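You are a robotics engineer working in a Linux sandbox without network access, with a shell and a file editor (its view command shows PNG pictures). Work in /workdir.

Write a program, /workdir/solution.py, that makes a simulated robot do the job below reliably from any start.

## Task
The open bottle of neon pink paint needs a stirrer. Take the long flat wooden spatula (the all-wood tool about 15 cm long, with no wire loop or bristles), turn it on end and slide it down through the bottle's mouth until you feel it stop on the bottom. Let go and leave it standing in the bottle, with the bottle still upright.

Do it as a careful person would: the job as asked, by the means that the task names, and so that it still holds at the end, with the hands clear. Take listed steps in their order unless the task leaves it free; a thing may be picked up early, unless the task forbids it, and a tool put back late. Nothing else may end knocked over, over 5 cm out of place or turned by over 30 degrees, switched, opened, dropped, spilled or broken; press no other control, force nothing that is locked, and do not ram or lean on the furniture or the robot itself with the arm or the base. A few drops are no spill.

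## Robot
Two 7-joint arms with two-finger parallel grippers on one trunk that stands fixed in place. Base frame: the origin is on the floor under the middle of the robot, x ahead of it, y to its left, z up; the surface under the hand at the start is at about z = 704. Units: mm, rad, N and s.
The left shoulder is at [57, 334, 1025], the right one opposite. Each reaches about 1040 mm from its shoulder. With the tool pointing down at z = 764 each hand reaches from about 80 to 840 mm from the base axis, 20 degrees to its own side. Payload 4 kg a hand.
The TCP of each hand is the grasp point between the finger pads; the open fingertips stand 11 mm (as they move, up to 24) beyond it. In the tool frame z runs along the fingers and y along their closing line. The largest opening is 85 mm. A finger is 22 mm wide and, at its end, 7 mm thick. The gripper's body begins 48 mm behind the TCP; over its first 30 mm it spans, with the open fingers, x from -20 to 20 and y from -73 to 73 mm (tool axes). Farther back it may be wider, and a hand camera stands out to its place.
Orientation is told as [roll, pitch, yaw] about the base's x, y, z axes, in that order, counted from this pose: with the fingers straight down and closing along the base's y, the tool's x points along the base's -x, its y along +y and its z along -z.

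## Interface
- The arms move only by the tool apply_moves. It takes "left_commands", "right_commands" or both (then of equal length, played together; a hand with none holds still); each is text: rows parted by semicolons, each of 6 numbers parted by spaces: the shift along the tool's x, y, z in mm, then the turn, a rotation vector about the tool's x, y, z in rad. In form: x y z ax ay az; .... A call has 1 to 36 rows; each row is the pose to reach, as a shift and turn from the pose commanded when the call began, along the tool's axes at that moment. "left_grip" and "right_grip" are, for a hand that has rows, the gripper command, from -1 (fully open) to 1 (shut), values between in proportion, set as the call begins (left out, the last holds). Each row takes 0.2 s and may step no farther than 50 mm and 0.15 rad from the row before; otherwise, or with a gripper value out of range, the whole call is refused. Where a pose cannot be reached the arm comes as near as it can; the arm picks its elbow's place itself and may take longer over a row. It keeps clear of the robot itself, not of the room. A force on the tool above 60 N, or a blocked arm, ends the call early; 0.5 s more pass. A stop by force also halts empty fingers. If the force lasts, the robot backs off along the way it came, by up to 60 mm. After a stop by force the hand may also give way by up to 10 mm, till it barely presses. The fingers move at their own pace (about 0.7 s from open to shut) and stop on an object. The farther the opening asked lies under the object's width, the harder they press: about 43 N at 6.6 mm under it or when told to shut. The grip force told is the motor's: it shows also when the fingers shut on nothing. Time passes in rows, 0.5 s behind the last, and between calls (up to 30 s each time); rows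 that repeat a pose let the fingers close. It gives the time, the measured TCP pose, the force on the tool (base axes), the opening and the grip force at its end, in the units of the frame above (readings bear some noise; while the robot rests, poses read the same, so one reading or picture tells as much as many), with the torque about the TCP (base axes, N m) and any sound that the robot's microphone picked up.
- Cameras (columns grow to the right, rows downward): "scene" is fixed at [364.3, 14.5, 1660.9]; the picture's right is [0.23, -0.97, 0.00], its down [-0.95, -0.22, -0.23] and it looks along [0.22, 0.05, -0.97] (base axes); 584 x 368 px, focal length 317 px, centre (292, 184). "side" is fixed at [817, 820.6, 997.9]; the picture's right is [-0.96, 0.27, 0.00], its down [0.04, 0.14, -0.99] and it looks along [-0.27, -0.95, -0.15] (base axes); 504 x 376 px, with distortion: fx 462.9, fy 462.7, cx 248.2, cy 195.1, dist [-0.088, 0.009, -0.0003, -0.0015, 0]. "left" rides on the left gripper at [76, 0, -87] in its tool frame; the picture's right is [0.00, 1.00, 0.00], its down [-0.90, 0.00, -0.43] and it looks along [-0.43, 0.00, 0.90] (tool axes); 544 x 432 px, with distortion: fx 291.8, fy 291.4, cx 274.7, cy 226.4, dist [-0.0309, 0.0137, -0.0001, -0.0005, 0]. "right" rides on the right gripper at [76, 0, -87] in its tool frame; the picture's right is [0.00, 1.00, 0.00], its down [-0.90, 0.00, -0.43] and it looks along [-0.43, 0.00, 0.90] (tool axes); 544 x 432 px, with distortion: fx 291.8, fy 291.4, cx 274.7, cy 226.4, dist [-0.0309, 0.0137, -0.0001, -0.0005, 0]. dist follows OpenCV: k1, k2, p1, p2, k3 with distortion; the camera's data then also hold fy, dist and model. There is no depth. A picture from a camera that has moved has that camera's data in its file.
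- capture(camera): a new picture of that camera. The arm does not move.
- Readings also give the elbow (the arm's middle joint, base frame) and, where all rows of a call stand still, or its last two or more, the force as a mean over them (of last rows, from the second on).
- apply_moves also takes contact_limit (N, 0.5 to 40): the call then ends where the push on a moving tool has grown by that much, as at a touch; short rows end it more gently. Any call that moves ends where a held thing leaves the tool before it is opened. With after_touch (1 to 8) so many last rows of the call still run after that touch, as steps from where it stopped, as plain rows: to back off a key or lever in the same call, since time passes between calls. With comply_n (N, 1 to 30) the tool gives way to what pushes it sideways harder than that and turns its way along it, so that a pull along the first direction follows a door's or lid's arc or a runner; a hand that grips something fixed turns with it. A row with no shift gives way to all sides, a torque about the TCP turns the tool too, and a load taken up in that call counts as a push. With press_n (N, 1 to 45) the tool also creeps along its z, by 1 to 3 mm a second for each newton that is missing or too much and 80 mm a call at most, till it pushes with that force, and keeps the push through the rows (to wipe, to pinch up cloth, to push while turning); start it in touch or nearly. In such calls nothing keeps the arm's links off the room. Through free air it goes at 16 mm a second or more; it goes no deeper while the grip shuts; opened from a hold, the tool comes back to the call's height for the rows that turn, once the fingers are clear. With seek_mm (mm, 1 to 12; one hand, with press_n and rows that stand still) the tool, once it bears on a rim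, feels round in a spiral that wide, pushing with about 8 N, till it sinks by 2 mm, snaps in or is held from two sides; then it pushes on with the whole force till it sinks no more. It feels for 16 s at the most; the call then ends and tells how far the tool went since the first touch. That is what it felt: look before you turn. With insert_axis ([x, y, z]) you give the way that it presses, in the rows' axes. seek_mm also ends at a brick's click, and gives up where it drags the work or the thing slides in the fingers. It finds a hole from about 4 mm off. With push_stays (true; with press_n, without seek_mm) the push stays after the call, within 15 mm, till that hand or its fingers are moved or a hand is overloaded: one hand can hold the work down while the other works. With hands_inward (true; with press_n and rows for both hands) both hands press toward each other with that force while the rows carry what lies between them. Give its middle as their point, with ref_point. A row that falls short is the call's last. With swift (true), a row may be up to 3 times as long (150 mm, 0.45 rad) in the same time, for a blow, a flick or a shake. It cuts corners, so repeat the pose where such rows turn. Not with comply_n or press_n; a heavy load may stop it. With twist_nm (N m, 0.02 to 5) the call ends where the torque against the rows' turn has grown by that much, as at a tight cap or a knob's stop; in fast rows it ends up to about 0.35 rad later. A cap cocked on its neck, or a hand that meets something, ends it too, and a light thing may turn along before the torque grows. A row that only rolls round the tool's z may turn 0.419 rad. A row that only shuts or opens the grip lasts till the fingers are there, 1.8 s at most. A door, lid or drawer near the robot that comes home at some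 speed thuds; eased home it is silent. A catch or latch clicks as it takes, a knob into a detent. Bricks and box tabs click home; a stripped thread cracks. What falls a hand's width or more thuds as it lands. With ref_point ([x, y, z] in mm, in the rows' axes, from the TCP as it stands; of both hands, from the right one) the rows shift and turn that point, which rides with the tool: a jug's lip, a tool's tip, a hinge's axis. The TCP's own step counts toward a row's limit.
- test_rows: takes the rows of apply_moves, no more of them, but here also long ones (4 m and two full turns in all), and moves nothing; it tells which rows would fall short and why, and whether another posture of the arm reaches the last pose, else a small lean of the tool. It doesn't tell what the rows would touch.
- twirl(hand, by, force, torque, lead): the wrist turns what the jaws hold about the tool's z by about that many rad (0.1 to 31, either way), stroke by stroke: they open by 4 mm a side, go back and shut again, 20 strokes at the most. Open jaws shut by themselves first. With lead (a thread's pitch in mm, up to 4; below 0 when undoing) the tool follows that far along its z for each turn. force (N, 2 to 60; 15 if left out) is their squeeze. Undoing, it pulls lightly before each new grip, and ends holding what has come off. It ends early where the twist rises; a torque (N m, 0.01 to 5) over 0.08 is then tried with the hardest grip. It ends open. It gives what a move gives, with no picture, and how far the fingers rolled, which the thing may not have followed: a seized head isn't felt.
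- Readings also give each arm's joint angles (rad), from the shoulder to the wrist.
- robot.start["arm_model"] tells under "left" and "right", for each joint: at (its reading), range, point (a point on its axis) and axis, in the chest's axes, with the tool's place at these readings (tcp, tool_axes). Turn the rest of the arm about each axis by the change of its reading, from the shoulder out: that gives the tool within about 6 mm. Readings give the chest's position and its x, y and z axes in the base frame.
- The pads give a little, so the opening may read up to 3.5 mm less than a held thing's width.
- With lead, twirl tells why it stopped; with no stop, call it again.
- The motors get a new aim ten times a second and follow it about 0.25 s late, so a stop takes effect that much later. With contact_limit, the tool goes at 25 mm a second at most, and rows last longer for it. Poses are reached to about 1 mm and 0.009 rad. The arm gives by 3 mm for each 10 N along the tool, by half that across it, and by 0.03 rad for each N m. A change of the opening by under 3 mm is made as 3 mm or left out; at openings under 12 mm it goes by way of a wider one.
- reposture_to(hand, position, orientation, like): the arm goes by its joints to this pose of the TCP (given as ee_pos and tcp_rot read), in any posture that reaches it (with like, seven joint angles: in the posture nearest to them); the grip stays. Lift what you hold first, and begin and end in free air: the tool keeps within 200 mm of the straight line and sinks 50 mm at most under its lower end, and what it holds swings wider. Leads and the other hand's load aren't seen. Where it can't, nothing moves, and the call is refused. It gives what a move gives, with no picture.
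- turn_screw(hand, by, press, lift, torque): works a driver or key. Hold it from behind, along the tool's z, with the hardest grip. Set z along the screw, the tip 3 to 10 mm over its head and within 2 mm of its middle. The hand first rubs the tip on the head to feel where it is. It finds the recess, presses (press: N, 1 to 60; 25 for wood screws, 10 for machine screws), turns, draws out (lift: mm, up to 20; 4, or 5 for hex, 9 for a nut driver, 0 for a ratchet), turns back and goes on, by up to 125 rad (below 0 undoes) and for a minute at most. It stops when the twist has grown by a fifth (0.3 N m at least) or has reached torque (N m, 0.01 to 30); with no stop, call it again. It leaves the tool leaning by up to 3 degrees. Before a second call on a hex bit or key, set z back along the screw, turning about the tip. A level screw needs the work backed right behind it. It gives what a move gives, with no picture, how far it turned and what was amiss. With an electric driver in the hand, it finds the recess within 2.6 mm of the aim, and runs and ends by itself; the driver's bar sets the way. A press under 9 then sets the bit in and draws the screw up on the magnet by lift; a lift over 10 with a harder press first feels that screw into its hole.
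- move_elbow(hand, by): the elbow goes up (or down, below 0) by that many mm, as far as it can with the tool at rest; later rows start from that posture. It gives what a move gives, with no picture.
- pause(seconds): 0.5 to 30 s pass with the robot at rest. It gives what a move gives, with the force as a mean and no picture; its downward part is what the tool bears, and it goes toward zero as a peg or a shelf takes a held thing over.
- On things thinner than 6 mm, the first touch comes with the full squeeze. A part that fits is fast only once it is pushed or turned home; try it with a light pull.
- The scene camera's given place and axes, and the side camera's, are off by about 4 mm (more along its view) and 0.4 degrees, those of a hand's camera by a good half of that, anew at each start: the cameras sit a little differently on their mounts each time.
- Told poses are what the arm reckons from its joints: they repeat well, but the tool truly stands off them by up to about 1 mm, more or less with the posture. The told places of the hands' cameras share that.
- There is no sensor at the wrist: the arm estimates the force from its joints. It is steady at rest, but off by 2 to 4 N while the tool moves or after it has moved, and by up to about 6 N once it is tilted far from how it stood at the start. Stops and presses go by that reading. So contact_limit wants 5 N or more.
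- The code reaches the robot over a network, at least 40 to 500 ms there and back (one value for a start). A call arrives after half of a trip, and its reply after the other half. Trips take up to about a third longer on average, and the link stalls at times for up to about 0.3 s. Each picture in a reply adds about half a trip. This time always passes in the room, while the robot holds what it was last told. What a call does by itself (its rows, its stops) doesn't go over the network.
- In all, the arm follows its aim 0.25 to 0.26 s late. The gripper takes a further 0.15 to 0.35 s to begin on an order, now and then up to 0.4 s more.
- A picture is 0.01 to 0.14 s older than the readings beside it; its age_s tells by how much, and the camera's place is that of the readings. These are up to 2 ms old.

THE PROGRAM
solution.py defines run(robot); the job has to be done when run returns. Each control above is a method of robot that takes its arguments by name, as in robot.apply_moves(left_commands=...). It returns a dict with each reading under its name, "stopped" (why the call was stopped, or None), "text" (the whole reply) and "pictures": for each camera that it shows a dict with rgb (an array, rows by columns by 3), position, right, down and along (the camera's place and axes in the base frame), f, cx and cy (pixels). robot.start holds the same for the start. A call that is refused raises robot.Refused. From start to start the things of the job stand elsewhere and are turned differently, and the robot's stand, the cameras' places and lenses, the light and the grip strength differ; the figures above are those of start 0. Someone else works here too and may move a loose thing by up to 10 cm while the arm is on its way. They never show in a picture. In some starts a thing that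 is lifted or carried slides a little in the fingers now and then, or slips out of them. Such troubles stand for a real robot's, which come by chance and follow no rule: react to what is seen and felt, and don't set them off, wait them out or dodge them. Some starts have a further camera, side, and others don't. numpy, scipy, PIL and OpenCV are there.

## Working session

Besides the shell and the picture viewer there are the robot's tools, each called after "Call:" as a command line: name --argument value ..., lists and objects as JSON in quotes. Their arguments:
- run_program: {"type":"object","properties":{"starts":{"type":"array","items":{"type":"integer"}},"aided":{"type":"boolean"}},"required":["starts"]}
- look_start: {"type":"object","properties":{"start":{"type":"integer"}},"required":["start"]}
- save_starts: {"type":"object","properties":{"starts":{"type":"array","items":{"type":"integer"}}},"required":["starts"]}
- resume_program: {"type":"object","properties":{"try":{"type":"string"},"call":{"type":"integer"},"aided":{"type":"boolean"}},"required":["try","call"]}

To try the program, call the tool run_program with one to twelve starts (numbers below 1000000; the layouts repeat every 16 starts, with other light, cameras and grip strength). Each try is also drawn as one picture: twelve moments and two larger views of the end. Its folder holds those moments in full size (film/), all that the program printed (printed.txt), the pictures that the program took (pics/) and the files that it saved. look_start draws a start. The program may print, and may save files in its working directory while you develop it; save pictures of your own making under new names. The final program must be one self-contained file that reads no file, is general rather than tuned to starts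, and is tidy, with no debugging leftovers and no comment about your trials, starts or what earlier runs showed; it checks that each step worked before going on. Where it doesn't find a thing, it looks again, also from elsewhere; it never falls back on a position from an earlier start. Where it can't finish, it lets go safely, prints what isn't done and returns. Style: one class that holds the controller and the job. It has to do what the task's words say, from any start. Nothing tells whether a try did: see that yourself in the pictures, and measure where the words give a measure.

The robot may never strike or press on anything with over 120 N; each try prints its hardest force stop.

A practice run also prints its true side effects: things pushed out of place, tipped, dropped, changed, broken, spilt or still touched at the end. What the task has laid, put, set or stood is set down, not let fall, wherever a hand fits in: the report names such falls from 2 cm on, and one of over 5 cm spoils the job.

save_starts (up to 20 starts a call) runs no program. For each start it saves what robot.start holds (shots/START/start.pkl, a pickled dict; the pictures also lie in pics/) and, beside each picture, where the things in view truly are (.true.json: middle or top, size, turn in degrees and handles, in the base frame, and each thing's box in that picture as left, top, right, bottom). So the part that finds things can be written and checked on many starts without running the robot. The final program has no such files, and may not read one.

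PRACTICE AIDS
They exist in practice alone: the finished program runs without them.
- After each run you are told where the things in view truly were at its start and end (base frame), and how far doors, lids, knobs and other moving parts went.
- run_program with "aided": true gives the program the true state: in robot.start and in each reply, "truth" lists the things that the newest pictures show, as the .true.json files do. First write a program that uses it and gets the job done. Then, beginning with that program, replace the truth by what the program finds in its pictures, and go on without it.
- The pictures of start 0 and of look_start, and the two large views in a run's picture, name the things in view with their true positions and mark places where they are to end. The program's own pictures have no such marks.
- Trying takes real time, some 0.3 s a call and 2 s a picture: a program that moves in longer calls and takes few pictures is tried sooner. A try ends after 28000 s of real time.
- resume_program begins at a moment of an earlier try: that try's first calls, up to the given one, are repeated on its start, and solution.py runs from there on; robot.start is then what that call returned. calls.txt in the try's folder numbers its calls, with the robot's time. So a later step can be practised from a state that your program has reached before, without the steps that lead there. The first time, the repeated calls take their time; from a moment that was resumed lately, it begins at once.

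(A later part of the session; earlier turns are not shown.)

```bash
cd /workdir && cat solution.py
```

```text
"""Stand the wooden spatula in the open bottle of neon pink paint.

The hand leans along the spatula and pinches the very end of its handle, since only that end stays
above the bottle's rim. If the handle is out of reach, the spatula is first taken by its blade and
laid on the table the other way round. Lengths are in mm, angles in rad, poses 4 x 4 matrices of the TCP.
"""
from collections import namedtuple

import cv2
import numpy as np
from scipy.ndimage import map_coordinates
from scipy.optimize import minimize
from scipy.spatial.transform import Rotation

UP = np.array([0.0, 0.0, 1.0])
HANDS = ("left", "right")

# The things: the bottle's profile as (height, radius), the spatula's as (distance from the butt, half width).
TABLE_Z = 704.0
PLATE_HEIGHT, PLATE_RADIUS = 76.0, 140.0
BOTTLE_HEIGHT, BOTTLE_FLOOR = 125.0, 3.0
BOTTLE_BODY = [(0.0, 24.0), (3.0, 26.0), (98.0, 26.0), (106.0, 21.5)]
BOTTLE_NECK = [(106.0, 21.5), (BOTTLE_HEIGHT, 21.5)]
LENGTH, THICKNESS = 150.0, 6.0
HALF_WIDTHS = [(1.5, 1.8), (2.5, 3.3), (3.5, 4.2), (8.5, 5.9), (13.5, 6.3), (45.5, 5.2), (81.5, 4.9), (101.5, 6.2),
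               (119.5, 6.9), (125.5, 6.7), (136.5, 5.3), (141.5, 3.3), (148.0, 0.3)]

# The hand, in tool axes: the fingertips' lower corner, and balls (x, y, z, radius) that cover hand and wrist.
CORNER = np.array([-11.0, 0.0, 23.5])
WRIST_DEPTH, WRIST_REACH = 310.0, (300.0, 722.0)
HAND_BALLS = np.array([[0, 25, -5, 15], [0, -25, -5, 15], [0, 48, -50, 22], [0, -48, -50, 22], [0, 0, -90, 40],
                       [-42, 0, -102, 25], [80, 0, -95, 28], [60, 25, -165, 30], [60, -25, -165, 30],
                       [0, 0, -160, 47], [0, 0, -235, 47], [0, 0, -310, 58]], float)
BALL_UNDERSIDE = np.array([[0, 0, -1.0]] + [[np.cos(a) * c, np.sin(a) * c, -s] for c, s in ((0.71, 0.71), (1, 0))
                                            for a in np.arange(8) * np.pi / 4])
FULL_OPENING, PICK_OPENING = 85.0, 36.0
HANDLE_HOLD = 10.5
TOUCH_FORCE = 6.0

Spatula = namedtuple("Spatula", "centre axis")
Grasp = namedtuple("Grasp", "hand by_handle hold lean pose")


def unit(v):
    return v / np.linalg.norm(v, axis=-1, keepdims=True)


def level(heading):
    return np.array([np.cos(heading), np.sin(heading), 0.0])


def heading_of(v):
    return np.arctan2(v[1], v[0])


def wrap(angle):
    return (angle + np.pi) % (2 * np.pi) - np.pi


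def matrix(axes, origin):
    pose = np.eye(4)
    pose[:3, :3], pose[:3, 3] = axes, origin
    return pose


def hand_pose(point, heading, lean, ref=CORNER):
    """The pose that puts the tool's point ref on point, the fingers leaning from straight down toward heading."""
    x = np.cos(lean) * level(heading) + np.sin(lean) * UP
    z = np.sin(lean) * level(heading) - np.cos(lean) * UP
    axes = np.column_stack([x, np.cross(z, x), z])
    return matrix(axes, point - axes @ ref)


def carried(pose, points):
    return points @ pose[:3, :3].T + pose[:3, 3]


def shifted(pose, by):
    return matrix(pose[:3, :3], pose[:3, 3] + by)


def backed(pose, distance):
    return shifted(pose, -distance * pose[:3, 2])


def between(start, end, step, turn, long_way=False):
    """Poses from start to end: the TCP goes straight, its z axis swings the short way and it rolls either way."""
    swing = Rotation.align_vectors([end[:3, 2]], [start[:3, 2]])[0]
    rest = (swing.as_matrix() @ start[:3, :3]).T @ end[:3, :3]
    roll = np.arctan2(rest[1, 0], rest[0, 0])
    if long_way:
        roll -= np.copysign(2 * np.pi, roll)
    shift = end[:3, 3] - start[:3, 3]
    count = int(np.ceil(max(np.linalg.norm(shift) / step, np.hypot(roll, swing.magnitude()) / turn, 1)))
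    shares = np.arange(1, count + 1)[:, None] / count
    axes = (Rotation.from_rotvec(shares * swing.as_rotvec()).as_matrix() @ start[:3, :3]
            @ Rotation.from_rotvec(shares * roll * UP).as_matrix())
    return [matrix(a, start[:3, 3] + share * shift) for a, share in zip(axes, shares)]


def lens(pic):
    inner = np.array([[pic["f"], 0, pic["cx"]], [0, pic.get("fy", pic["f"]), pic["cy"]], [0, 0, 1.0]])
    return inner, np.array(pic.get("dist", np.zeros(5)), float), np.array([pic["right"], pic["down"], pic["along"]])


def project(pic, points):
    inner, (k1, k2, p1, p2, k3), axes = lens(pic)
    local = (points - pic["position"]) @ axes.T
    depth = np.maximum(local[..., 2], 1.0)
    x, y = np.clip(local[..., 0] / depth, -1.5, 1.5), np.clip(local[..., 1] / depth, -1.5, 1.5)
    r2 = x * x + y * y
    gain = 1 + r2 * (k1 + r2 * (k2 + r2 * k3))
    u = x * gain + 2 * p1 * x * y + p2 * (r2 + 2 * x * x)
    v = y * gain + p1 * (r2 + 2 * y * y) + 2 * p2 * x * y
    return np.stack([u * inner[0, 0] + inner[0, 2], v * inner[1, 1] + inner[1, 2]], -1)


def sight_line(pic, pixel):
    inner, dist, axes = lens(pic)
    x, y = cv2.undistortPoints(np.array([[pixel]], float), inner, dist).ravel()
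    return np.array([x, y, 1.0]) @ axes


def at_height(pic, point, z):
    """Where the line of sight through point meets the height z."""
    ray = point - pic["position"]
    return pic["position"] + ray * (z - pic["position"][2]) / ray[2]


def sample(pic, image, points, outside=0.0):
    pixels = project(pic, points)
    return map_coordinates(image, [pixels[..., 1], pixels[..., 0]], order=1, cval=outside)


def level_grid(centre, reach, pitch, heading=0.0):
    steps = np.arange(-reach, reach + pitch / 2, pitch)
    return centre + steps[None, :, None] * level(heading) + steps[:, None, None] * level(heading + np.pi / 2)


def climb(score, start, steps):
    """The nearest maximum of score, and its place."""
    start = np.array(start, float)
    options = {"initial_simplex": np.vstack([start, start + np.diag(steps)]), "xatol": 0.05, "fatol": 1e-4}
    fit = minimize(lambda x: -score(x), start, method="Nelder-Mead", options=options)
    return -fit.fun, fit.x


def channels(pic):
    """Red, green and blue, smoothed and balanced on the palest things in view."""
    rgb = cv2.GaussianBlur(pic["rgb"].astype(np.float32), (0, 0), 0.7)
    pixels = rgb[::3, ::3].reshape(-1, 3)
    pixels = pixels[pixels.max(1) < 250]
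    white = np.median(pixels[pixels.min(1) >= np.percentile(pixels.min(1), 95)], axis=0)
    return cv2.split(rgb * np.clip(white.mean() / white, 0.9, 1.1))


def woodiness(pic):
    r, g, b = channels(pic)
    yellow = np.minimum(r, g) - b - np.maximum(g - r, 0) - np.maximum(r - 1.45 * g, 0)
    return np.maximum(yellow / (r + g + b + 60), 0.015)


def pinkness(pic):
    r, g, b = channels(pic)
    excess = r - g - 0.8 * np.maximum(g - b, 0) - 1.5 * np.maximum(b - 0.35 * r - 0.65 * g - 15, 0)
    return np.clip((excess / (r + 25) - 0.15) / 0.25, 0, 1)


def find_plate(pic):
    """The middle of the turntable's top: a pale disc with a clay-stained centre."""
    r, g, b = channels(pic)
    pale = np.float32((np.minimum(np.minimum(r, g), b) > 0.45 * np.percentile((r + g + b) / 3, 97)) & (g - r < 0.15 * g))
    stain = woodiness(pic) * pale
    pitch = 5.0
    grid = level_grid(np.array([700.0, 0.0, TABLE_Z + PLATE_HEIGHT]), 600, pitch)
    seen = sample(pic, np.ones_like(r), grid)
    radius = np.hypot(*np.mgrid[-40:41, -40:41]) * pitch

    def mean(image, inner, outer):
        ring = np.float32((radius >= inner) & (radius < outer))
        return cv2.filter2D(sample(pic, image, grid), -1, ring) / (cv2.filter2D(seen, -1, ring) + 0.05 * ring.sum())

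    rim = PLATE_RADIUS
    score = (np.minimum(mean(pale, 0, rim), mean(pale, rim - 20, rim)) - mean(pale, rim, rim + 20)
             + 3 * (mean(stain, 0, 100) - mean(stain, rim - 12, rim)))
    return grid[np.unravel_index(np.argmax(score), score.shape)] if score.max() > 0.65 else None


def bottle_mask(pic, foot):
    mask = np.zeros(pic["rgb"].shape[:2], np.uint8)
    circle = np.array([level(a) for a in np.linspace(0, 2 * np.pi, 32, endpoint=False)])
    for part in (BOTTLE_BODY, BOTTLE_NECK):
        rings = np.vstack([foot + height * UP + radius * circle for height, radius in part])
        cv2.fillConvexPoly(mask, cv2.convexHull(np.int32(project(pic, rings) * 16)), 1, shift=4)
    return mask > 0


def find_bottle(pic):
    """The foot of the bright pink thing whose outline is that of the upright bottle."""
    pink, red = pinkness(pic), channels(pic)[0]
    solid = cv2.morphologyEx(np.uint8(pink > 0.5), cv2.MORPH_CLOSE, np.ones((3, 21)))
    _, labels, stats, centres = cv2.connectedComponentsWithStats(solid)
    found = [(0.7, None)]
    for label in 1 + np.argsort(-stats[1:, cv2.CC_STAT_AREA])[:4]:
        ray = sight_line(pic, centres[label])
        if stats[label, cv2.CC_STAT_AREA] < 80 or ray[2] > -0.05 or np.percentile(red[labels == label], 80) < 128:
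            continue
        blob = np.maximum(pink, cv2.erode(solid, np.ones((3, 3)))) * cv2.dilate(np.uint8(labels == label), np.ones((5, 5)))
        area = blob.sum()

        def overlap(xy):
            mask = bottle_mask(pic, np.append(xy, TABLE_Z))
            common = blob[mask].sum()
            return common / (area + np.count_nonzero(mask) - common)

        quality, xy = climb(overlap, at_height(pic, pic["position"] + ray, TABLE_Z + 85)[:2], [10, 10])
        found.append((quality, np.append(xy, TABLE_Z)))
    print("   bottle", [(round(float(q), 2), p) for q, p in found[1:]])  # DEBUG
    return max(found, key=lambda fit: fit[0])[1]


def spot_sticks(pic, centre, reach):
    """Wood-coloured streaks about as long as the spatula, on the level of centre, the clearest first."""
    wood = woodiness(pic)
    r, g, _ = channels(pic)
    warmth = (r - g) / (r + g + 1)
    found = []
    for heading in np.radians(np.arange(0, 180, 4)):
        grid = level_grid(centre, reach, 2.0, heading)
        view = cv2.blur(sample(pic, wood, grid), (3, 3))
        ridge = view - np.maximum(np.roll(view, 6, 0), np.roll(view, -6, 0))
        piece = cv2.blur(np.clip(ridge, -0.02, 0.06), (13, 1))
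        pieces = np.array([np.roll(piece, shift, 1) for shift in (-26, -13, 0, 13, 26)])
        beyond = np.maximum(np.roll(piece, 47, 1), np.roll(piece, -47, 1))
        score = 0.5 * (pieces.min(0) + pieces.mean(0)) - 0.3 * np.maximum(beyond, 0)
        for _ in range(3):
            row, col = np.unravel_index(np.argmax(score), score.shape)
            line = grid[row, col] + np.linspace(-55, 55, 23)[:, None] * level(heading)
            if score[row, col] > 0.015 and np.median(sample(pic, warmth, line)) > 0.012:
                found.append((score[row, col], Spatula(grid[row, col], level(heading))))
            score[max(row - 15, 0):row + 15, max(col - 40, 0):col + 40] = -1
    sticks = []
    for q, stick in sorted(found, key=lambda entry: -entry[0]):
        if all(np.linalg.norm(stick.centre - other.centre) > 50 for other in sticks):
            print("   stick", round(float(q), 3), stick.centre)  # DEBUG
            sticks.append(stick)
    return sticks


def spatula_edge():
    """Points on the spatula's outline, as (along, across) from its middle, and their outward normals."""
    knots = np.array(HALF_WIDTHS).T
    along = np.concatenate([np.arange(2, 11, 1.0), np.arange(11, 125, 4.0), np.arange(126, 147, 1.5)])
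    slope = np.interp(along + 0.5, *knots) - np.interp(along - 0.5, *knots)
    points = np.column_stack([along - LENGTH / 2, np.interp(along, *knots)])
    normals = unit(np.column_stack([-slope, np.ones_like(slope)]))
    butt = np.array([[knots[0, 0] - LENGTH / 2, side] for side in (-1.5, -0.5, 0.5, 1.5)])
    return np.vstack([points, points * [1, -1], butt]), np.vstack([normals, normals * [1, -1], [[-1, 0]] * 4])


EDGE_POINTS, EDGE_NORMALS = spatula_edge()


def edge_match(pic, wood, spatula, across, gap):
    """How well wood ends along the outline of this spatula, from -1 to 1; gap is the blur allowed."""
    plane = np.array([spatula.axis, across])
    inside, outside = (sample(pic, wood, spatula.centre + (EDGE_POINTS + side * gap * EDGE_NORMALS) @ plane)
                       for side in (-1, 1))
    return np.tanh((inside - outside) / 0.06).mean()


def fit_lying(pic, guess):
    """The match and the place of a spatula that lies flat near guess; its axis runs from handle to blade."""
    wood = woodiness(pic)
    fits = []
    for heading in heading_of(guess.axis) + np.array([0, np.pi]):
        def place(x):
            centre = guess.centre + x[0] * level(heading) + x[1] * level(heading + np.pi / 2)
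            axis = level(heading + x[3] / 100)
            return Spatula(at_height(pic, centre, centre[2] + x[2]), axis), np.cross(UP, axis)

        x = np.zeros(4)
        for gap in (3.0, 1.5):
            quality, x = climb(lambda x: edge_match(pic, wood, *place(x), gap), x, np.array([2, 1, 3, 1]) * gap)
        fits.append((quality, place(x)[0]))
    print("   lying", [(round(float(q), 3), s.centre, round(float(np.degrees(heading_of(s.axis))), 1)) for q, s in fits])  # DEBUG
    return max(fits, key=lambda fit: fit[0])


def held_spatula(grasp, pitch=0.0, yaw=0.0, aside=0.0):
    """The spatula in tool axes, pivoted by pitch and yaw about the pinch; also the direction of its width."""
    pinch = CORNER + THICKNESS / 2 * np.array([np.sin(grasp.lean), 0, -np.cos(grasp.lean)]) + [0, aside, 0]
    lean = grasp.lean + pitch
    out = unit(np.array([np.cos(lean), np.tan(yaw), np.sin(lean)]))
    across = np.cross([-np.sin(lean), 0, np.cos(lean)], out)
    return Spatula(pinch + (LENGTH / 2 - grasp.hold) * out, out if grasp.by_handle else -out), across


def fit_held(pic, pose, grasp):
    """The match, and the spatula in tool axes, as the hand's own camera sees it."""
    wood = woodiness(pic)

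    def match(x, gap):
        spatula, across = held_spatula(grasp, x[0] / 100, x[1] / 100, x[2])
        axes = pose[:3, :3]
        return edge_match(pic, wood, Spatula(carried(pose, spatula.centre), axes @ spatula.axis), axes @ across, gap)

    coarse = [(pitch, yaw, aside) for pitch in range(-16, 64, 4) for yaw in range(-12, 13, 3) for aside in (-3, 0, 3)]
    starts = sorted(coarse, key=lambda x: -match(x, 3.0))[:4]
    quality, x = max((climb(lambda x: match(x, 1.5), start, [3, 1.5, 1.5]) for start in starts), key=lambda fit: fit[0])
    print("   held", round(float(quality), 3), "pitch, yaw deg", np.degrees(x[:2] / 100), "aside", round(x[2], 1))  # DEBUG
    return quality, held_spatula(grasp, x[0] / 100, x[1] / 100, x[2])[0]


def fills_mouth(pic, foot):
    """Whether something that is not pink stands in the bottle's mouth."""
    grid = level_grid(np.zeros(3), 18, 1.0).reshape(-1, 3)
    mouth = foot + BOTTLE_HEIGHT * UP + grid[np.linalg.norm(grid, axis=1) < 18]
    share = np.mean(sample(pic, pinkness(pic), mouth, outside=1.0) < 0.6)
    print("   mouth", round(float(share), 3))  # DEBUG
    return share > 0.04


class StirrerJob:
    """Controls both arms and does the job. A step that fails raises RuntimeError, and the job starts over."""

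    def __init__(self, robot):
        self.robot = robot
        self.state = robot.start
        chest, chest_axes = np.array(self.state["chest position"]), np.array(self.state["chest axes"])
< truncated lines 332-382 >
...50) & (ahead > -250), (np.abs(aside) > 175) & (ahead > -140), ahead > -140],
            [BOTTLE_HEIGHT + 8, PLATE_HEIGHT, 250, 220, 100, 25], 0)
        return TABLE_Z + height

    def clearance(self, poses, loaded=False):
        """The least room under the hand, and under what it holds, at these poses."""
        balls = HAND_BALLS
        if loaded:
            line = self.held.centre + np.linspace(-LENGTH / 2, LENGTH / 2, 7)[:, None] * self.held.axis
            balls = np.vstack([balls, np.column_stack([line, np.full(len(line), 8.0)])])
        centres = np.array([carried(pose, balls[:, :3]) for pose in poses])
        points = centres[:, :, None] + balls[:, 3, None, None] * BALL_UNDERSIDE
        return np.min(points[..., 2] - self.skyline(points))

    def stretch(self, hand, pose):
        return np.linalg.norm(backed(pose, WRIST_DEPTH)[:3, 3] - self.shoulder[hand])

    def suits(self, hand, poses):
        """Whether these poses are within the arm's length and clear of the room."""
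        return (all(WRIST_REACH[0] < self.stretch(hand, pose) < WRIST_REACH[1] for pose in poses)
                and self.clearance(poses) > 3)

    def reachable(self, hand, poses):
        picks = np.unique(np.linspace(0, len(poses) - 1, 36).round().astype(int))
        text = self.robot.test_rows(**self.rows(hand, [poses[i] for i in picks]))["text"]
        if "every row is in reach" not in text: print("   test", text[:400])  # DEBUG
        return "every row is in reach" in text

    def travel(self, hand, goal, then=()):
        """Go to goal over everything in between, by a way from which the poses in then can be reached, too."""
        start, loaded = self.pose(hand), self.held is not None and hand == self.grasp.hand
        onward = [pose for a, b in zip([goal, *then], then) for pose in between(a, b, 30, 0.1)]
        for long_way in (False, True):
            for height in TABLE_Z + np.arange(BOTTLE_HEIGHT + 60, 420, 40):
                first, last = (shifted(pose, max(height - pose[2, 3], 0) * UP) for pose in (start, goal))
                across = between(first, last, 30, 0.1, long_way)
                if self.clearance(across, loaded) > 12:
                    path = between(start, first, 30, 0.1) + across + between(last, goal, 30, 0.1)
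                    if self.reachable(hand, path + onward):
                        self.arrive(hand, goal, path)
                        return True
                    break
        return False

    def rest_pose(self, hand):
        return hand_pose(self.shoulder[hand] * [0, 1.3, 0] + [380, 0, TABLE_Z + 300], np.pi, 0.0)

    def park(self, hand):
        goal = self.rest_pose(hand)
        if np.allclose(self.pose(hand)[:3, 3], goal[:3, 3], atol=20):
            return
        if self.plate is None or self.bottle is None:
            self.move(hand, goal, 35)
        elif not self.travel(hand, goal):
            raise RuntimeError(f"the {hand} arm finds no way to its rest")

    # Looking

    def look(self, camera):
        return self.robot.capture(camera=camera)["pictures"][camera]

    def survey(self):
        """With the arms out of the way, find turntable and bottle; returns places where the spatula may lie."""
        for hand in HANDS:
            self.park(hand)
        pic = self.overview = self.look("scene")
        self.plate = find_plate(pic) if self.plate is None else self.plate
        self.bottle = find_bottle(pic)
        if self.plate is None or self.bottle is None:
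            raise RuntimeError("the turntable or the bottle is not to be seen")
        print("   plate", self.plate)  # DEBUG
        sticks = []
        for stick in spot_sticks(pic, self.plate + [-150, -50, THICKNESS], 450):
            on_plate = np.linalg.norm((stick.centre - self.plate)[:2]) < PLATE_RADIUS
            sticks.append(stick if on_plate else Spatula(at_height(pic, stick.centre, TABLE_Z + THICKNESS), stick.axis))
        return sticks

    def inspect(self, hand, guess):
        """The spatula lying near guess, as the hand's camera sees it, or None."""
        pic = self.look(hand)
        for stick in spot_sticks(pic, guess.centre, 200)[:2]:
            quality, spatula = fit_lying(pic, stick)
            if quality > 0.35 and TABLE_Z - 10 < spatula.centre[2] < self.plate[2] + 20:
                return spatula
        return None

    def check_hold(self):
        """Measure how the spatula sits in the fingers; returns the picture."""
        hand = self.grasp.hand
        if not 5 < self.state[hand + "_opening"] < 18:
            raise RuntimeError("the spatula is not in the fingers")
        pic = self.look(hand)
        quality, held = fit_held(pic, self.pose(hand), self.grasp)
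        if quality < 0.25:
            raise RuntimeError("the spatula is not to be seen in the fingers")
        self.held = held
        return pic

    # Picking up and laying down

    def grasps(self, spatula, hands=HANDS):
        """The ways to take the spatula, the best first."""
        options = []
        for by_handle, holds, leans in ((True, [HANDLE_HOLD], (50, 45, 55, 40, 35)),
                                        (False, [45, 28], (50, 45, 55, 40, 30, 20))):
            out = spatula.axis if by_handle else -spatula.axis
            for rank, (hold, lean) in enumerate((hold, np.radians(lean)) for hold in holds for lean in leans):
                point = spatula.centre - (LENGTH / 2 - hold) * out - (THICKNESS - 1) * UP
                pose = hand_pose(point, heading_of(out), lean)
                for hand in hands:
                    if self.suits(hand, [pose, shifted(pose, 30 * UP), backed(pose, 110)]):
                        cost = 100 * (not by_handle) + rank + max(self.stretch(hand, pose) - 600, 0) / 40
                        options.append((cost, Grasp(hand, by_handle, hold, lean, pose)))
        return [grasp for _, grasp in sorted(options, key=lambda option: option[0])]

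    def hover(self, spatula):
        """Bring a hand to where it looks along the spatula, ready to take it; returns that grasp."""
        for grasp in self.grasps(spatula)[:6]:
            self.park(HANDS[grasp.hand == "left"])
            if self.travel(grasp.hand, backed(grasp.pose, 110), then=[grasp.pose]):
                return grasp
        raise RuntimeError("no hand reaches the spatula")

    def pick(self, guess):
        """Take the spatula that is thought to lie at guess and lift it."""
        spatula = guess
        for _ in range(4):
            grasp = self.hover(spatula)
            hand = grasp.hand
            self.grip(hand, PICK_OPENING)
            spatula = self.inspect(hand, spatula)
            if spatula is None:
                raise RuntimeError("the spatula is not where it was thought to be")
            near = [g for g in self.grasps(spatula)[:4] if g.hand == hand and np.allclose(g.pose[:3, :3], grasp.pose[:3, :3], atol=0.3)
                    and np.allclose(g.pose[:3, 3], grasp.pose[:3, 3], atol=50)]
            if not near:
                continue
            grasp = near[0]
            print("   grasp", grasp[:4])  # DEBUG
            self.move(hand, shifted(grasp.pose, 14 * UP), 15)
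            spatula = self.inspect(hand, spatula)
            same = [g for g in self.grasps(spatula, [hand]) if g[:4] == grasp[:4]] if spatula else []
            if same and np.allclose(same[0].pose[:3, 3], grasp.pose[:3, 3], atol=10):
                return self.pinch(same[0])
            self.move(hand, backed(grasp.pose, 110))
            if spatula is None:
                break
        raise RuntimeError("the spatula does not stay in its place")

    def pinch(self, grasp):
        hand = grasp.hand
        self.move(hand, shifted(grasp.pose, 7 * UP))
        if not self.feel(hand, shifted(grasp.pose, -14 * UP)):
            raise RuntimeError("nothing is felt under the spatula")
        self.move(hand, shifted(self.pose(hand), 1.3 * UP))
        self.grip(hand, 0)
        self.grasp = grasp
        self.held = held_spatula(grasp)[0]
        self.move(hand, shifted(self.pose(hand), 30 * UP), 8)
        self.check_hold()

    def is_bare(self, spatula):
        """Whether the overview shows plain table all round this place."""
        grid = level_grid(spatula.centre, LENGTH / 2 + 25, 5.0, heading_of(spatula.axis))[12:-12]
        brightest = cv2.blur(self.overview["rgb"].max(2).astype(np.float32), (3, 3))
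        values = sample(self.overview, brightest, grid, outside=255.0)
        return np.median(values) < 140 and np.percentile(values, 99) < np.median(values) + 50

    def lay_down(self):
        """Lay the spatula on the bare table so that a hand can take its handle; returns its place."""
        hand, now = self.grasp.hand, self.pose(self.grasp.hand)
        out = self.held.axis if self.grasp.by_handle else -self.held.axis
        lean = np.arctan2(out[2], out[0])
        options = []
        for ahead in (-260, -320, -380):
            for aside in range(-240, 81, 64):
                centre = np.append(self.plate[:2] + [ahead, aside], TABLE_Z + THICKNESS - 1)
                for heading in np.radians(np.arange(0, 360, 20)):
                    pose = hand_pose(centre - 2 * UP, heading, lean, ref=self.held.centre)
                    spatula = Spatula(centre, unit((pose[:3, :3] @ self.held.axis) * [1, 1, 0]))
                    room = min(np.linalg.norm((centre + d * spatula.axis - self.bottle)[:2]) for d in (-120, -60, 0, 60, 120))
                    if room > 80 and self.suits(hand, [pose, shifted(pose, 150 * UP), backed(pose, 110)]):
                        retake = hand_pose(centre - 65 * spatula.axis, heading_of(spatula.axis), np.radians(50))
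                        stretch = max(self.stretch(hand, pose), min(self.stretch(other, retake) for other in HANDS))
                        cost = (abs(wrap(heading - heading_of(now[:3, :3] @ out))) + max(stretch - 620, 0) / 40
                                + max(160 - room, 0) / 60 + np.linalg.norm((pose - now)[:2, 3]) / 400)
                        options.append((cost, pose, spatula))
        for _, pose, spatula in sorted(options, key=lambda option: option[0])[:12]:
            if not (self.is_bare(spatula) and any(grasp.by_handle for grasp in self.grasps(spatula))):
                continue
            print("   lay", spatula)  # DEBUG
            if self.travel(hand, shifted(pose, 150 * UP), then=[pose]):
                self.check_hold()
                self.move(hand, shifted(pose, 12 * UP), 20)
                if not self.feel(hand, shifted(pose, -10 * UP)):
                    raise RuntimeError("the table is not felt under the spatula")
                self.let_go(PICK_OPENING)
                return spatula
        raise RuntimeError("there is no place to lay the spatula down")

    def let_go(self, opening):
        hand = self.grasp.hand
        self.grip(hand, opening)
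        self.grasp = self.held = None
        self.move(hand, shifted(self.pose(hand), 12 * UP), 6)
        self.move(hand, backed(self.pose(hand), 90), 15)

    # Inserting

    def upright_pose(self, heading, height, back=0.0):
        """The pose in which the spatula hangs plumb with its tip this high over the bottle's rim."""
        axis = self.held.axis
        pose = hand_pose(np.zeros(3), heading, np.arctan2(axis[2], axis[0]) - np.pi / 2,
                         ref=self.held.centre + LENGTH / 2 * axis)
        mouth = self.bottle + BOTTLE_HEIGHT * UP + (back - 2.0) * level(heading)
        return shifted(pose, mouth - height * pose[:3, :3] @ axis)

    def turn_on_end(self):
        """Carry the spatula to the bottle and hang it plumb beside the mouth; returns the hand's heading."""
        hand = self.grasp.hand
        home = heading_of(self.shoulder[hand] - self.bottle)
        for heading in home + np.radians([0, 25, -25, 50, -50, 80, -80, 110, -110]):
            view, above, deep = (self.upright_pose(heading, *place) for place in ((30, 60), (12,), (-BOTTLE_HEIGHT,)))
            if (all(380 < self.stretch(hand, pose) < 700 for pose in (view, above, deep))
                    and self.clearance([view, above]) > 20 and self.travel(hand, view, then=[above, deep])):
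                return heading
        raise RuntimeError("the hand finds no way to the bottle")

    def sight_bottle(self):
        """Measure spatula and bottle in one picture; returns how far the bottle is from where it was thought to be."""
        bottle = find_bottle(self.check_hold())
        if bottle is None:
            bottle = find_bottle(self.look("scene"))
            if bottle is None:
                raise RuntimeError("the bottle is not to be seen")
        moved, self.bottle = np.linalg.norm(bottle - self.bottle), bottle
        return moved

    def insert(self):
        hand = self.grasp.hand
        for _ in range(4):
            heading = self.turn_on_end()
            if self.sight_bottle() > 30:
                continue
            self.move(hand, self.upright_pose(heading, 12), 15)
            if self.sight_bottle() > 12:
                continue
            self.move(hand, self.upright_pose(heading, 8), 15)
            if self.feel(hand, self.upright_pose(heading, -22), 3) or self.sight_bottle() > 10:
                self.move(hand, self.upright_pose(heading, 30), 10)
                continue
            depth = BOTTLE_HEIGHT - BOTTLE_FLOOR
            touched = (self.feel(hand, self.upright_pose(heading, 14 - depth), 5)
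                       or self.feel(hand, self.upright_pose(heading, -14 - depth)))
            tip = carried(self.pose(hand), self.held.centre + LENGTH / 2 * self.held.axis)
            print("   tip", tip, touched)  # DEBUG
            self.check_hold_debug = self.look(hand)  # DEBUG
            if touched and tip[2] < TABLE_Z + BOTTLE_FLOOR + 12:
                self.let_go(22)
                pic = self.look(hand)
                self.bottle = find_bottle(pic)
                return self.bottle is not None and fills_mouth(pic, self.bottle)
            self.move(hand, self.upright_pose(heading, 30), 10)
        raise RuntimeError("the spatula does not go down to the bottom")

    # The job

    def run(self):
        np.set_printoptions(precision=1, suppress=True, linewidth=200)  # DEBUG
        guess = None
        for _ in range(4):
            try:
                self.pick(guess or self.survey()[0])
                guess = None
                if not self.grasp.by_handle:
                    guess = self.lay_down()
                elif self.insert():
                    for hand in HANDS:
                        self.park(hand)
                    print("The spatula stands in the bottle.")
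                    return
            except RuntimeError as trouble:
                print("Starting over:", trouble)
                for camera in ("scene", "side", *HANDS): self.look(camera)  # DEBUG
                return  # DEBUG
        print("Not done.")


def run(robot):
    StirrerJob(robot).run()
```

```bash
cd /workdir && ls runs dev shots | head -120; cat dev/tile.py dev/truth.py
```

```text
dev:
base.py
e1.py
e2.py
e3.py
lib.py
m_left0.png
m_left1.png
m_scene0.png
m_scene1.png
m_side0.png
m_side1.png
mont.py
o1.py
reach.py
t.png
t1.py
t2.py
t3.py
t4.py
things.py
tile.py
truth.py
vision.py

runs:
002_start2
003_start2
004_start2
007_start0
007_start13
007_start3
007_start6

shots:
0
1
10
11
12
13
14
15
16
17
18
19
2
20
21
22
23
24
25
26
27
28
29
3
30
31
32
33
34
35
36
37
38
39
4
40
41
42
43
44
45
46
47
48
49
5
50
51
52
53
54
55
6
7
8
9
import sys,cv2,numpy as np,pickle
out=sys.argv[1]; cols=int(sys.argv[2]); sc=float(sys.argv[3]); ims=[]
for f in sys.argv[4:]:
    im=pickle.load(open(f,'rb'))[0]['rgb'][:,:,::-1] if f.endswith('pkl') else cv2.imread(f)
    im=cv2.resize(im,None,fx=sc,fy=sc,interpolation=cv2.INTER_CUBIC if sc>1 else cv2.INTER_AREA)
    cv2.putText(im,'/'.join(f.split('/')[-3:])[-34:],(4,16),0,0.5,(0,255,255),1); ims.append(im)
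h=max(i.shape[0] for i in ims); w=max(i.shape[1] for i in ims)
rows=-(-len(ims)//cols); M=np.zeros((rows*h,cols*w,3),np.uint8)
for k,i in enumerate(ims): M[k//cols*h:k//cols*h+i.shape[0],k%cols*w:k%cols*w+i.shape[1]]=i
cv2.imwrite(out,M)
import json,glob,pickle,numpy as np
def truth(s):
    T={}
    for f in glob.glob(f'shots/{s}/pics/*.true.json'):
        for o in json.load(open(f))['things']: T[o['name']]=o
    return T
def start(s): return pickle.load(open(f'shots/{s}/start.pkl','rb'))
```

```bash
cd /workdir && sed -n 326,388p solution.py; cat runs/007_start6/printed.txt; cat runs/007_start6/calls.txt | cut -c1-200
```

```text
    def __init__(self, robot):
        self.robot = robot
        self.state = robot.start
        chest, chest_axes = np.array(self.state["chest position"]), np.array(self.state["chest axes"])
        self.shoulder = {hand: chest + self.state["arm_model"][hand]["point"][1] @ chest_axes for hand in HANDS}
        self.plate = self.bottle = self.overview = None
        self.grasp = self.held = None

    # Moving

    def pose(self, hand):
        axes = Rotation.from_euler("xyz", self.state[hand + "_tcp_rot"]).as_matrix() @ np.diag([-1.0, 1.0, -1.0])
        return matrix(axes, self.state[hand + "_ee_pos"])

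    def rows(self, hand, poses):
        steps = np.linalg.inv(self.pose(hand)) @ np.array(poses)
        numbers = np.hstack([steps[:, :3, 3], Rotation.from_matrix(steps[:, :3, :3]).as_rotvec()])
        return {hand + "_commands": ";".join(" ".join(f"{value:.4f}" for value in row) for row in numbers)}

    def follow(self, hand, poses, **options):
        """Go through poses; returns why the arm stopped early, or None."""
        for first in range(0, len(poses), 36):
            self.state = self.robot.apply_moves(**self.rows(hand, poses[first:first + 36]), **options)
            s = self.state  # DEBUG
            print("   t", s["time"], hand, "corner", carried(self.pose(hand), CORNER), "F", s[hand + "_ft_force"], "open", s[hand + "_opening"], s[hand + "_grasp_force"], "q", s[hand + "_joint angles"], s["stopped"] or "", s.get("sound", ""))  # DEBUG
            if self.state["stopped"]:
                print(s["text"].split("chest axes")[1].split("\n", 1)[-1])  # DEBUG
                return self.state["stopped"]
        return None

    def glide(self, hand, goal, step=25.0, **options):
        return self.follow(hand, between(self.pose(hand), goal, step, 0.08), **options)

    def arrive(self, hand, goal, path):
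        stopped = self.follow(hand, path)
        if stopped or np.linalg.norm((self.pose(hand) - goal)[:3, 3]) > 8:
            raise RuntimeError(f"the {hand} arm did not get where it was sent ({stopped})")

    def move(self, hand, goal, step=25.0):
        self.arrive(hand, goal, between(self.pose(hand), goal, step, 0.08))

    def feel(self, hand, goal, step=1.0):
        """Creep toward goal; returns whether the hand touched something on the way."""
        return self.glide(hand, goal, step, contact_limit=TOUCH_FORCE) is not None

    def grip(self, hand, opening):
        self.follow(hand, [self.pose(hand)] * 5, **{hand + "_grip": 1 - 2 * opening / FULL_OPENING})

    def skyline(self, points):
        """The height that things may reach under these points: the table is bare only in front of the turntable."""
        ahead, aside = np.moveaxis(points[..., :2] - self.plate[:2], -1, 0)
        away = np.hypot(ahead, aside)
        height = np.select(
            [np.linalg.norm(points[..., :2] - self.bottle[:2], axis=-1) < 45, away < PLATE_RADIUS + 8, ahead > 120,
             (np.abs(aside) > 350) & (ahead > -250), (np.abs(aside) > 175) & (ahead > -140), ahead > -140],
            [BOTTLE_HEIGHT + 8, PLATE_HEIGHT, 250, 220, 100, 25], 0)
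        return TABLE_Z + height

    def clearance(self, poses, loaded=False):
        """The least room under the hand, and under what it holds, at these poses."""
        balls = HAND_BALLS
        if loaded:
   t 2.2 left corner [ 379.2  435.3 1004.2] F [0.4, -1.3, -0.5] open 85.2 0.1 q [-1.457, 0.403, -1.51, 1.824, 0.417, 1.309, 2.983]  
   t 4.8 right corner [ 380.  -435.5 1004.9] F [0.9, 0.8, -0.2] open 85.2 0.1 q [-1.438, 0.337, -1.421, 1.82, 0.351, 1.283, 3.067]  
   bottle [(0.87, array([652.5, -13. , 704. ]))]
   plate [880.  95. 780.]
   stick 0.037 [942.2  90.3 786. ]
   stick 0.019 [1074.   145.2  786. ]
   stick 0.019 [892.9 -74.8 786. ]
   t 12.7 right corner [815.9  11.4 849.7] F [-1.2, 2.0, -0.4] open 85.2 0.1 q [0.236, 0.967, -0.251, 1.297, -0.037, 0.044, 0.305]  
   t 15.1 right corner [815.5  11.6 849.7] F [-1.2, 1.4, -1.0] open 36.5 0.1 q [0.236, 0.967, -0.251, 1.299, -0.037, 0.044, 0.305]  
   stick 0.046 [937.8  89.9 786. ]
   stick 0.021 [995.6 132.5 786. ]
   stick 0.019 [1061.8  180.8  786. ]
   lying [(0.479, array([935.4,  87.2, 787.8]), 32.6), (0.519, array([931.6,  84.9, 787.1]), -147.4)]
   grasp ('right', False, 45, np.float64(0.8726646259971648))
   t 17.9 right corner [906.5  67.9 796.3] F [-0.5, -1.0, -2.5] open 36.5 0.1 q [0.33, 1.288, -0.206, 0.712, -0.031, 0.291, 0.298]  
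   stick 0.048 [938.4  89.2 787.1]
   stick 0.021 [998.3 133.  787.1]
   lying [(0.564, array([941.9,  91.2, 780.9]), 32.8), (0.617, array([936.2,  87.7, 783.2]), -147.3)]
   t 19.3 right corner [911.2  72.4 785.5] F [-0.3, -0.1, -2.9] open 36.5 0.1 q [0.339, 1.326, -0.202, 0.653, -0.031, 0.314, 0.297]  
   t 23.0 right corner [911.6  71.9 777.4] F [-0.3, 0.4, -0.5] open 36.5 0.0 q [0.333, 1.339, -0.216, 0.66, -0.031, 0.291, 0.311] stopped in row 15 (right hand): the force on the tool changed by as much as was asked; the commanded pose now lies on the row's line, as far along as the tool got 
stopped in row 15 (right hand): the force on the tool changed by as much as was asked; the commanded pose now lies on the row's line, as far along as the tool got
   t 23.9 right corner [911.4  72.2 778. ] F [0.1, 0.6, -1.2] open 36.5 0.0 q [0.333, 1.337, -0.215, 0.66, -0.031, 0.291, 0.309]  
   t 26.1 right corner [911.6  72.1 778.3] F [0.2, 0.5, -1.1] open 13.2 32.4 q [0.333, 1.337, -0.215, 0.66, -0.031, 0.291, 0.309]  
   t 27.5 right corner [911.4  72.1 808.8] F [-0.5, 0.8, -2.1] open 13.2 0.0 q [0.337, 1.292, -0.204, 0.663, -0.031, 0.333, 0.293]  
   held 0.596 pitch, yaw deg [16.8  0.2] aside 0.1
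Starting over: there is no place to lay the spatula down
1 2.2 s apply_moves
2 4.8 s apply_moves
3 4.9 s capture
4 6.0 s test_rows
5 12.7 s apply_moves
6 15.1 s apply_moves
7 15.2 s capture
8 17.9 s apply_moves
9 17.9 s capture
10 19.3 s apply_moves
11 23.0 s apply_moves
12 23.9 s apply_moves
13 26.1 s apply_moves
14 27.5 s apply_moves
15 27.6 s capture
16 27.9 s capture
17 28.1 s capture
18 28.3 s capture
19 28.4 s capture
```

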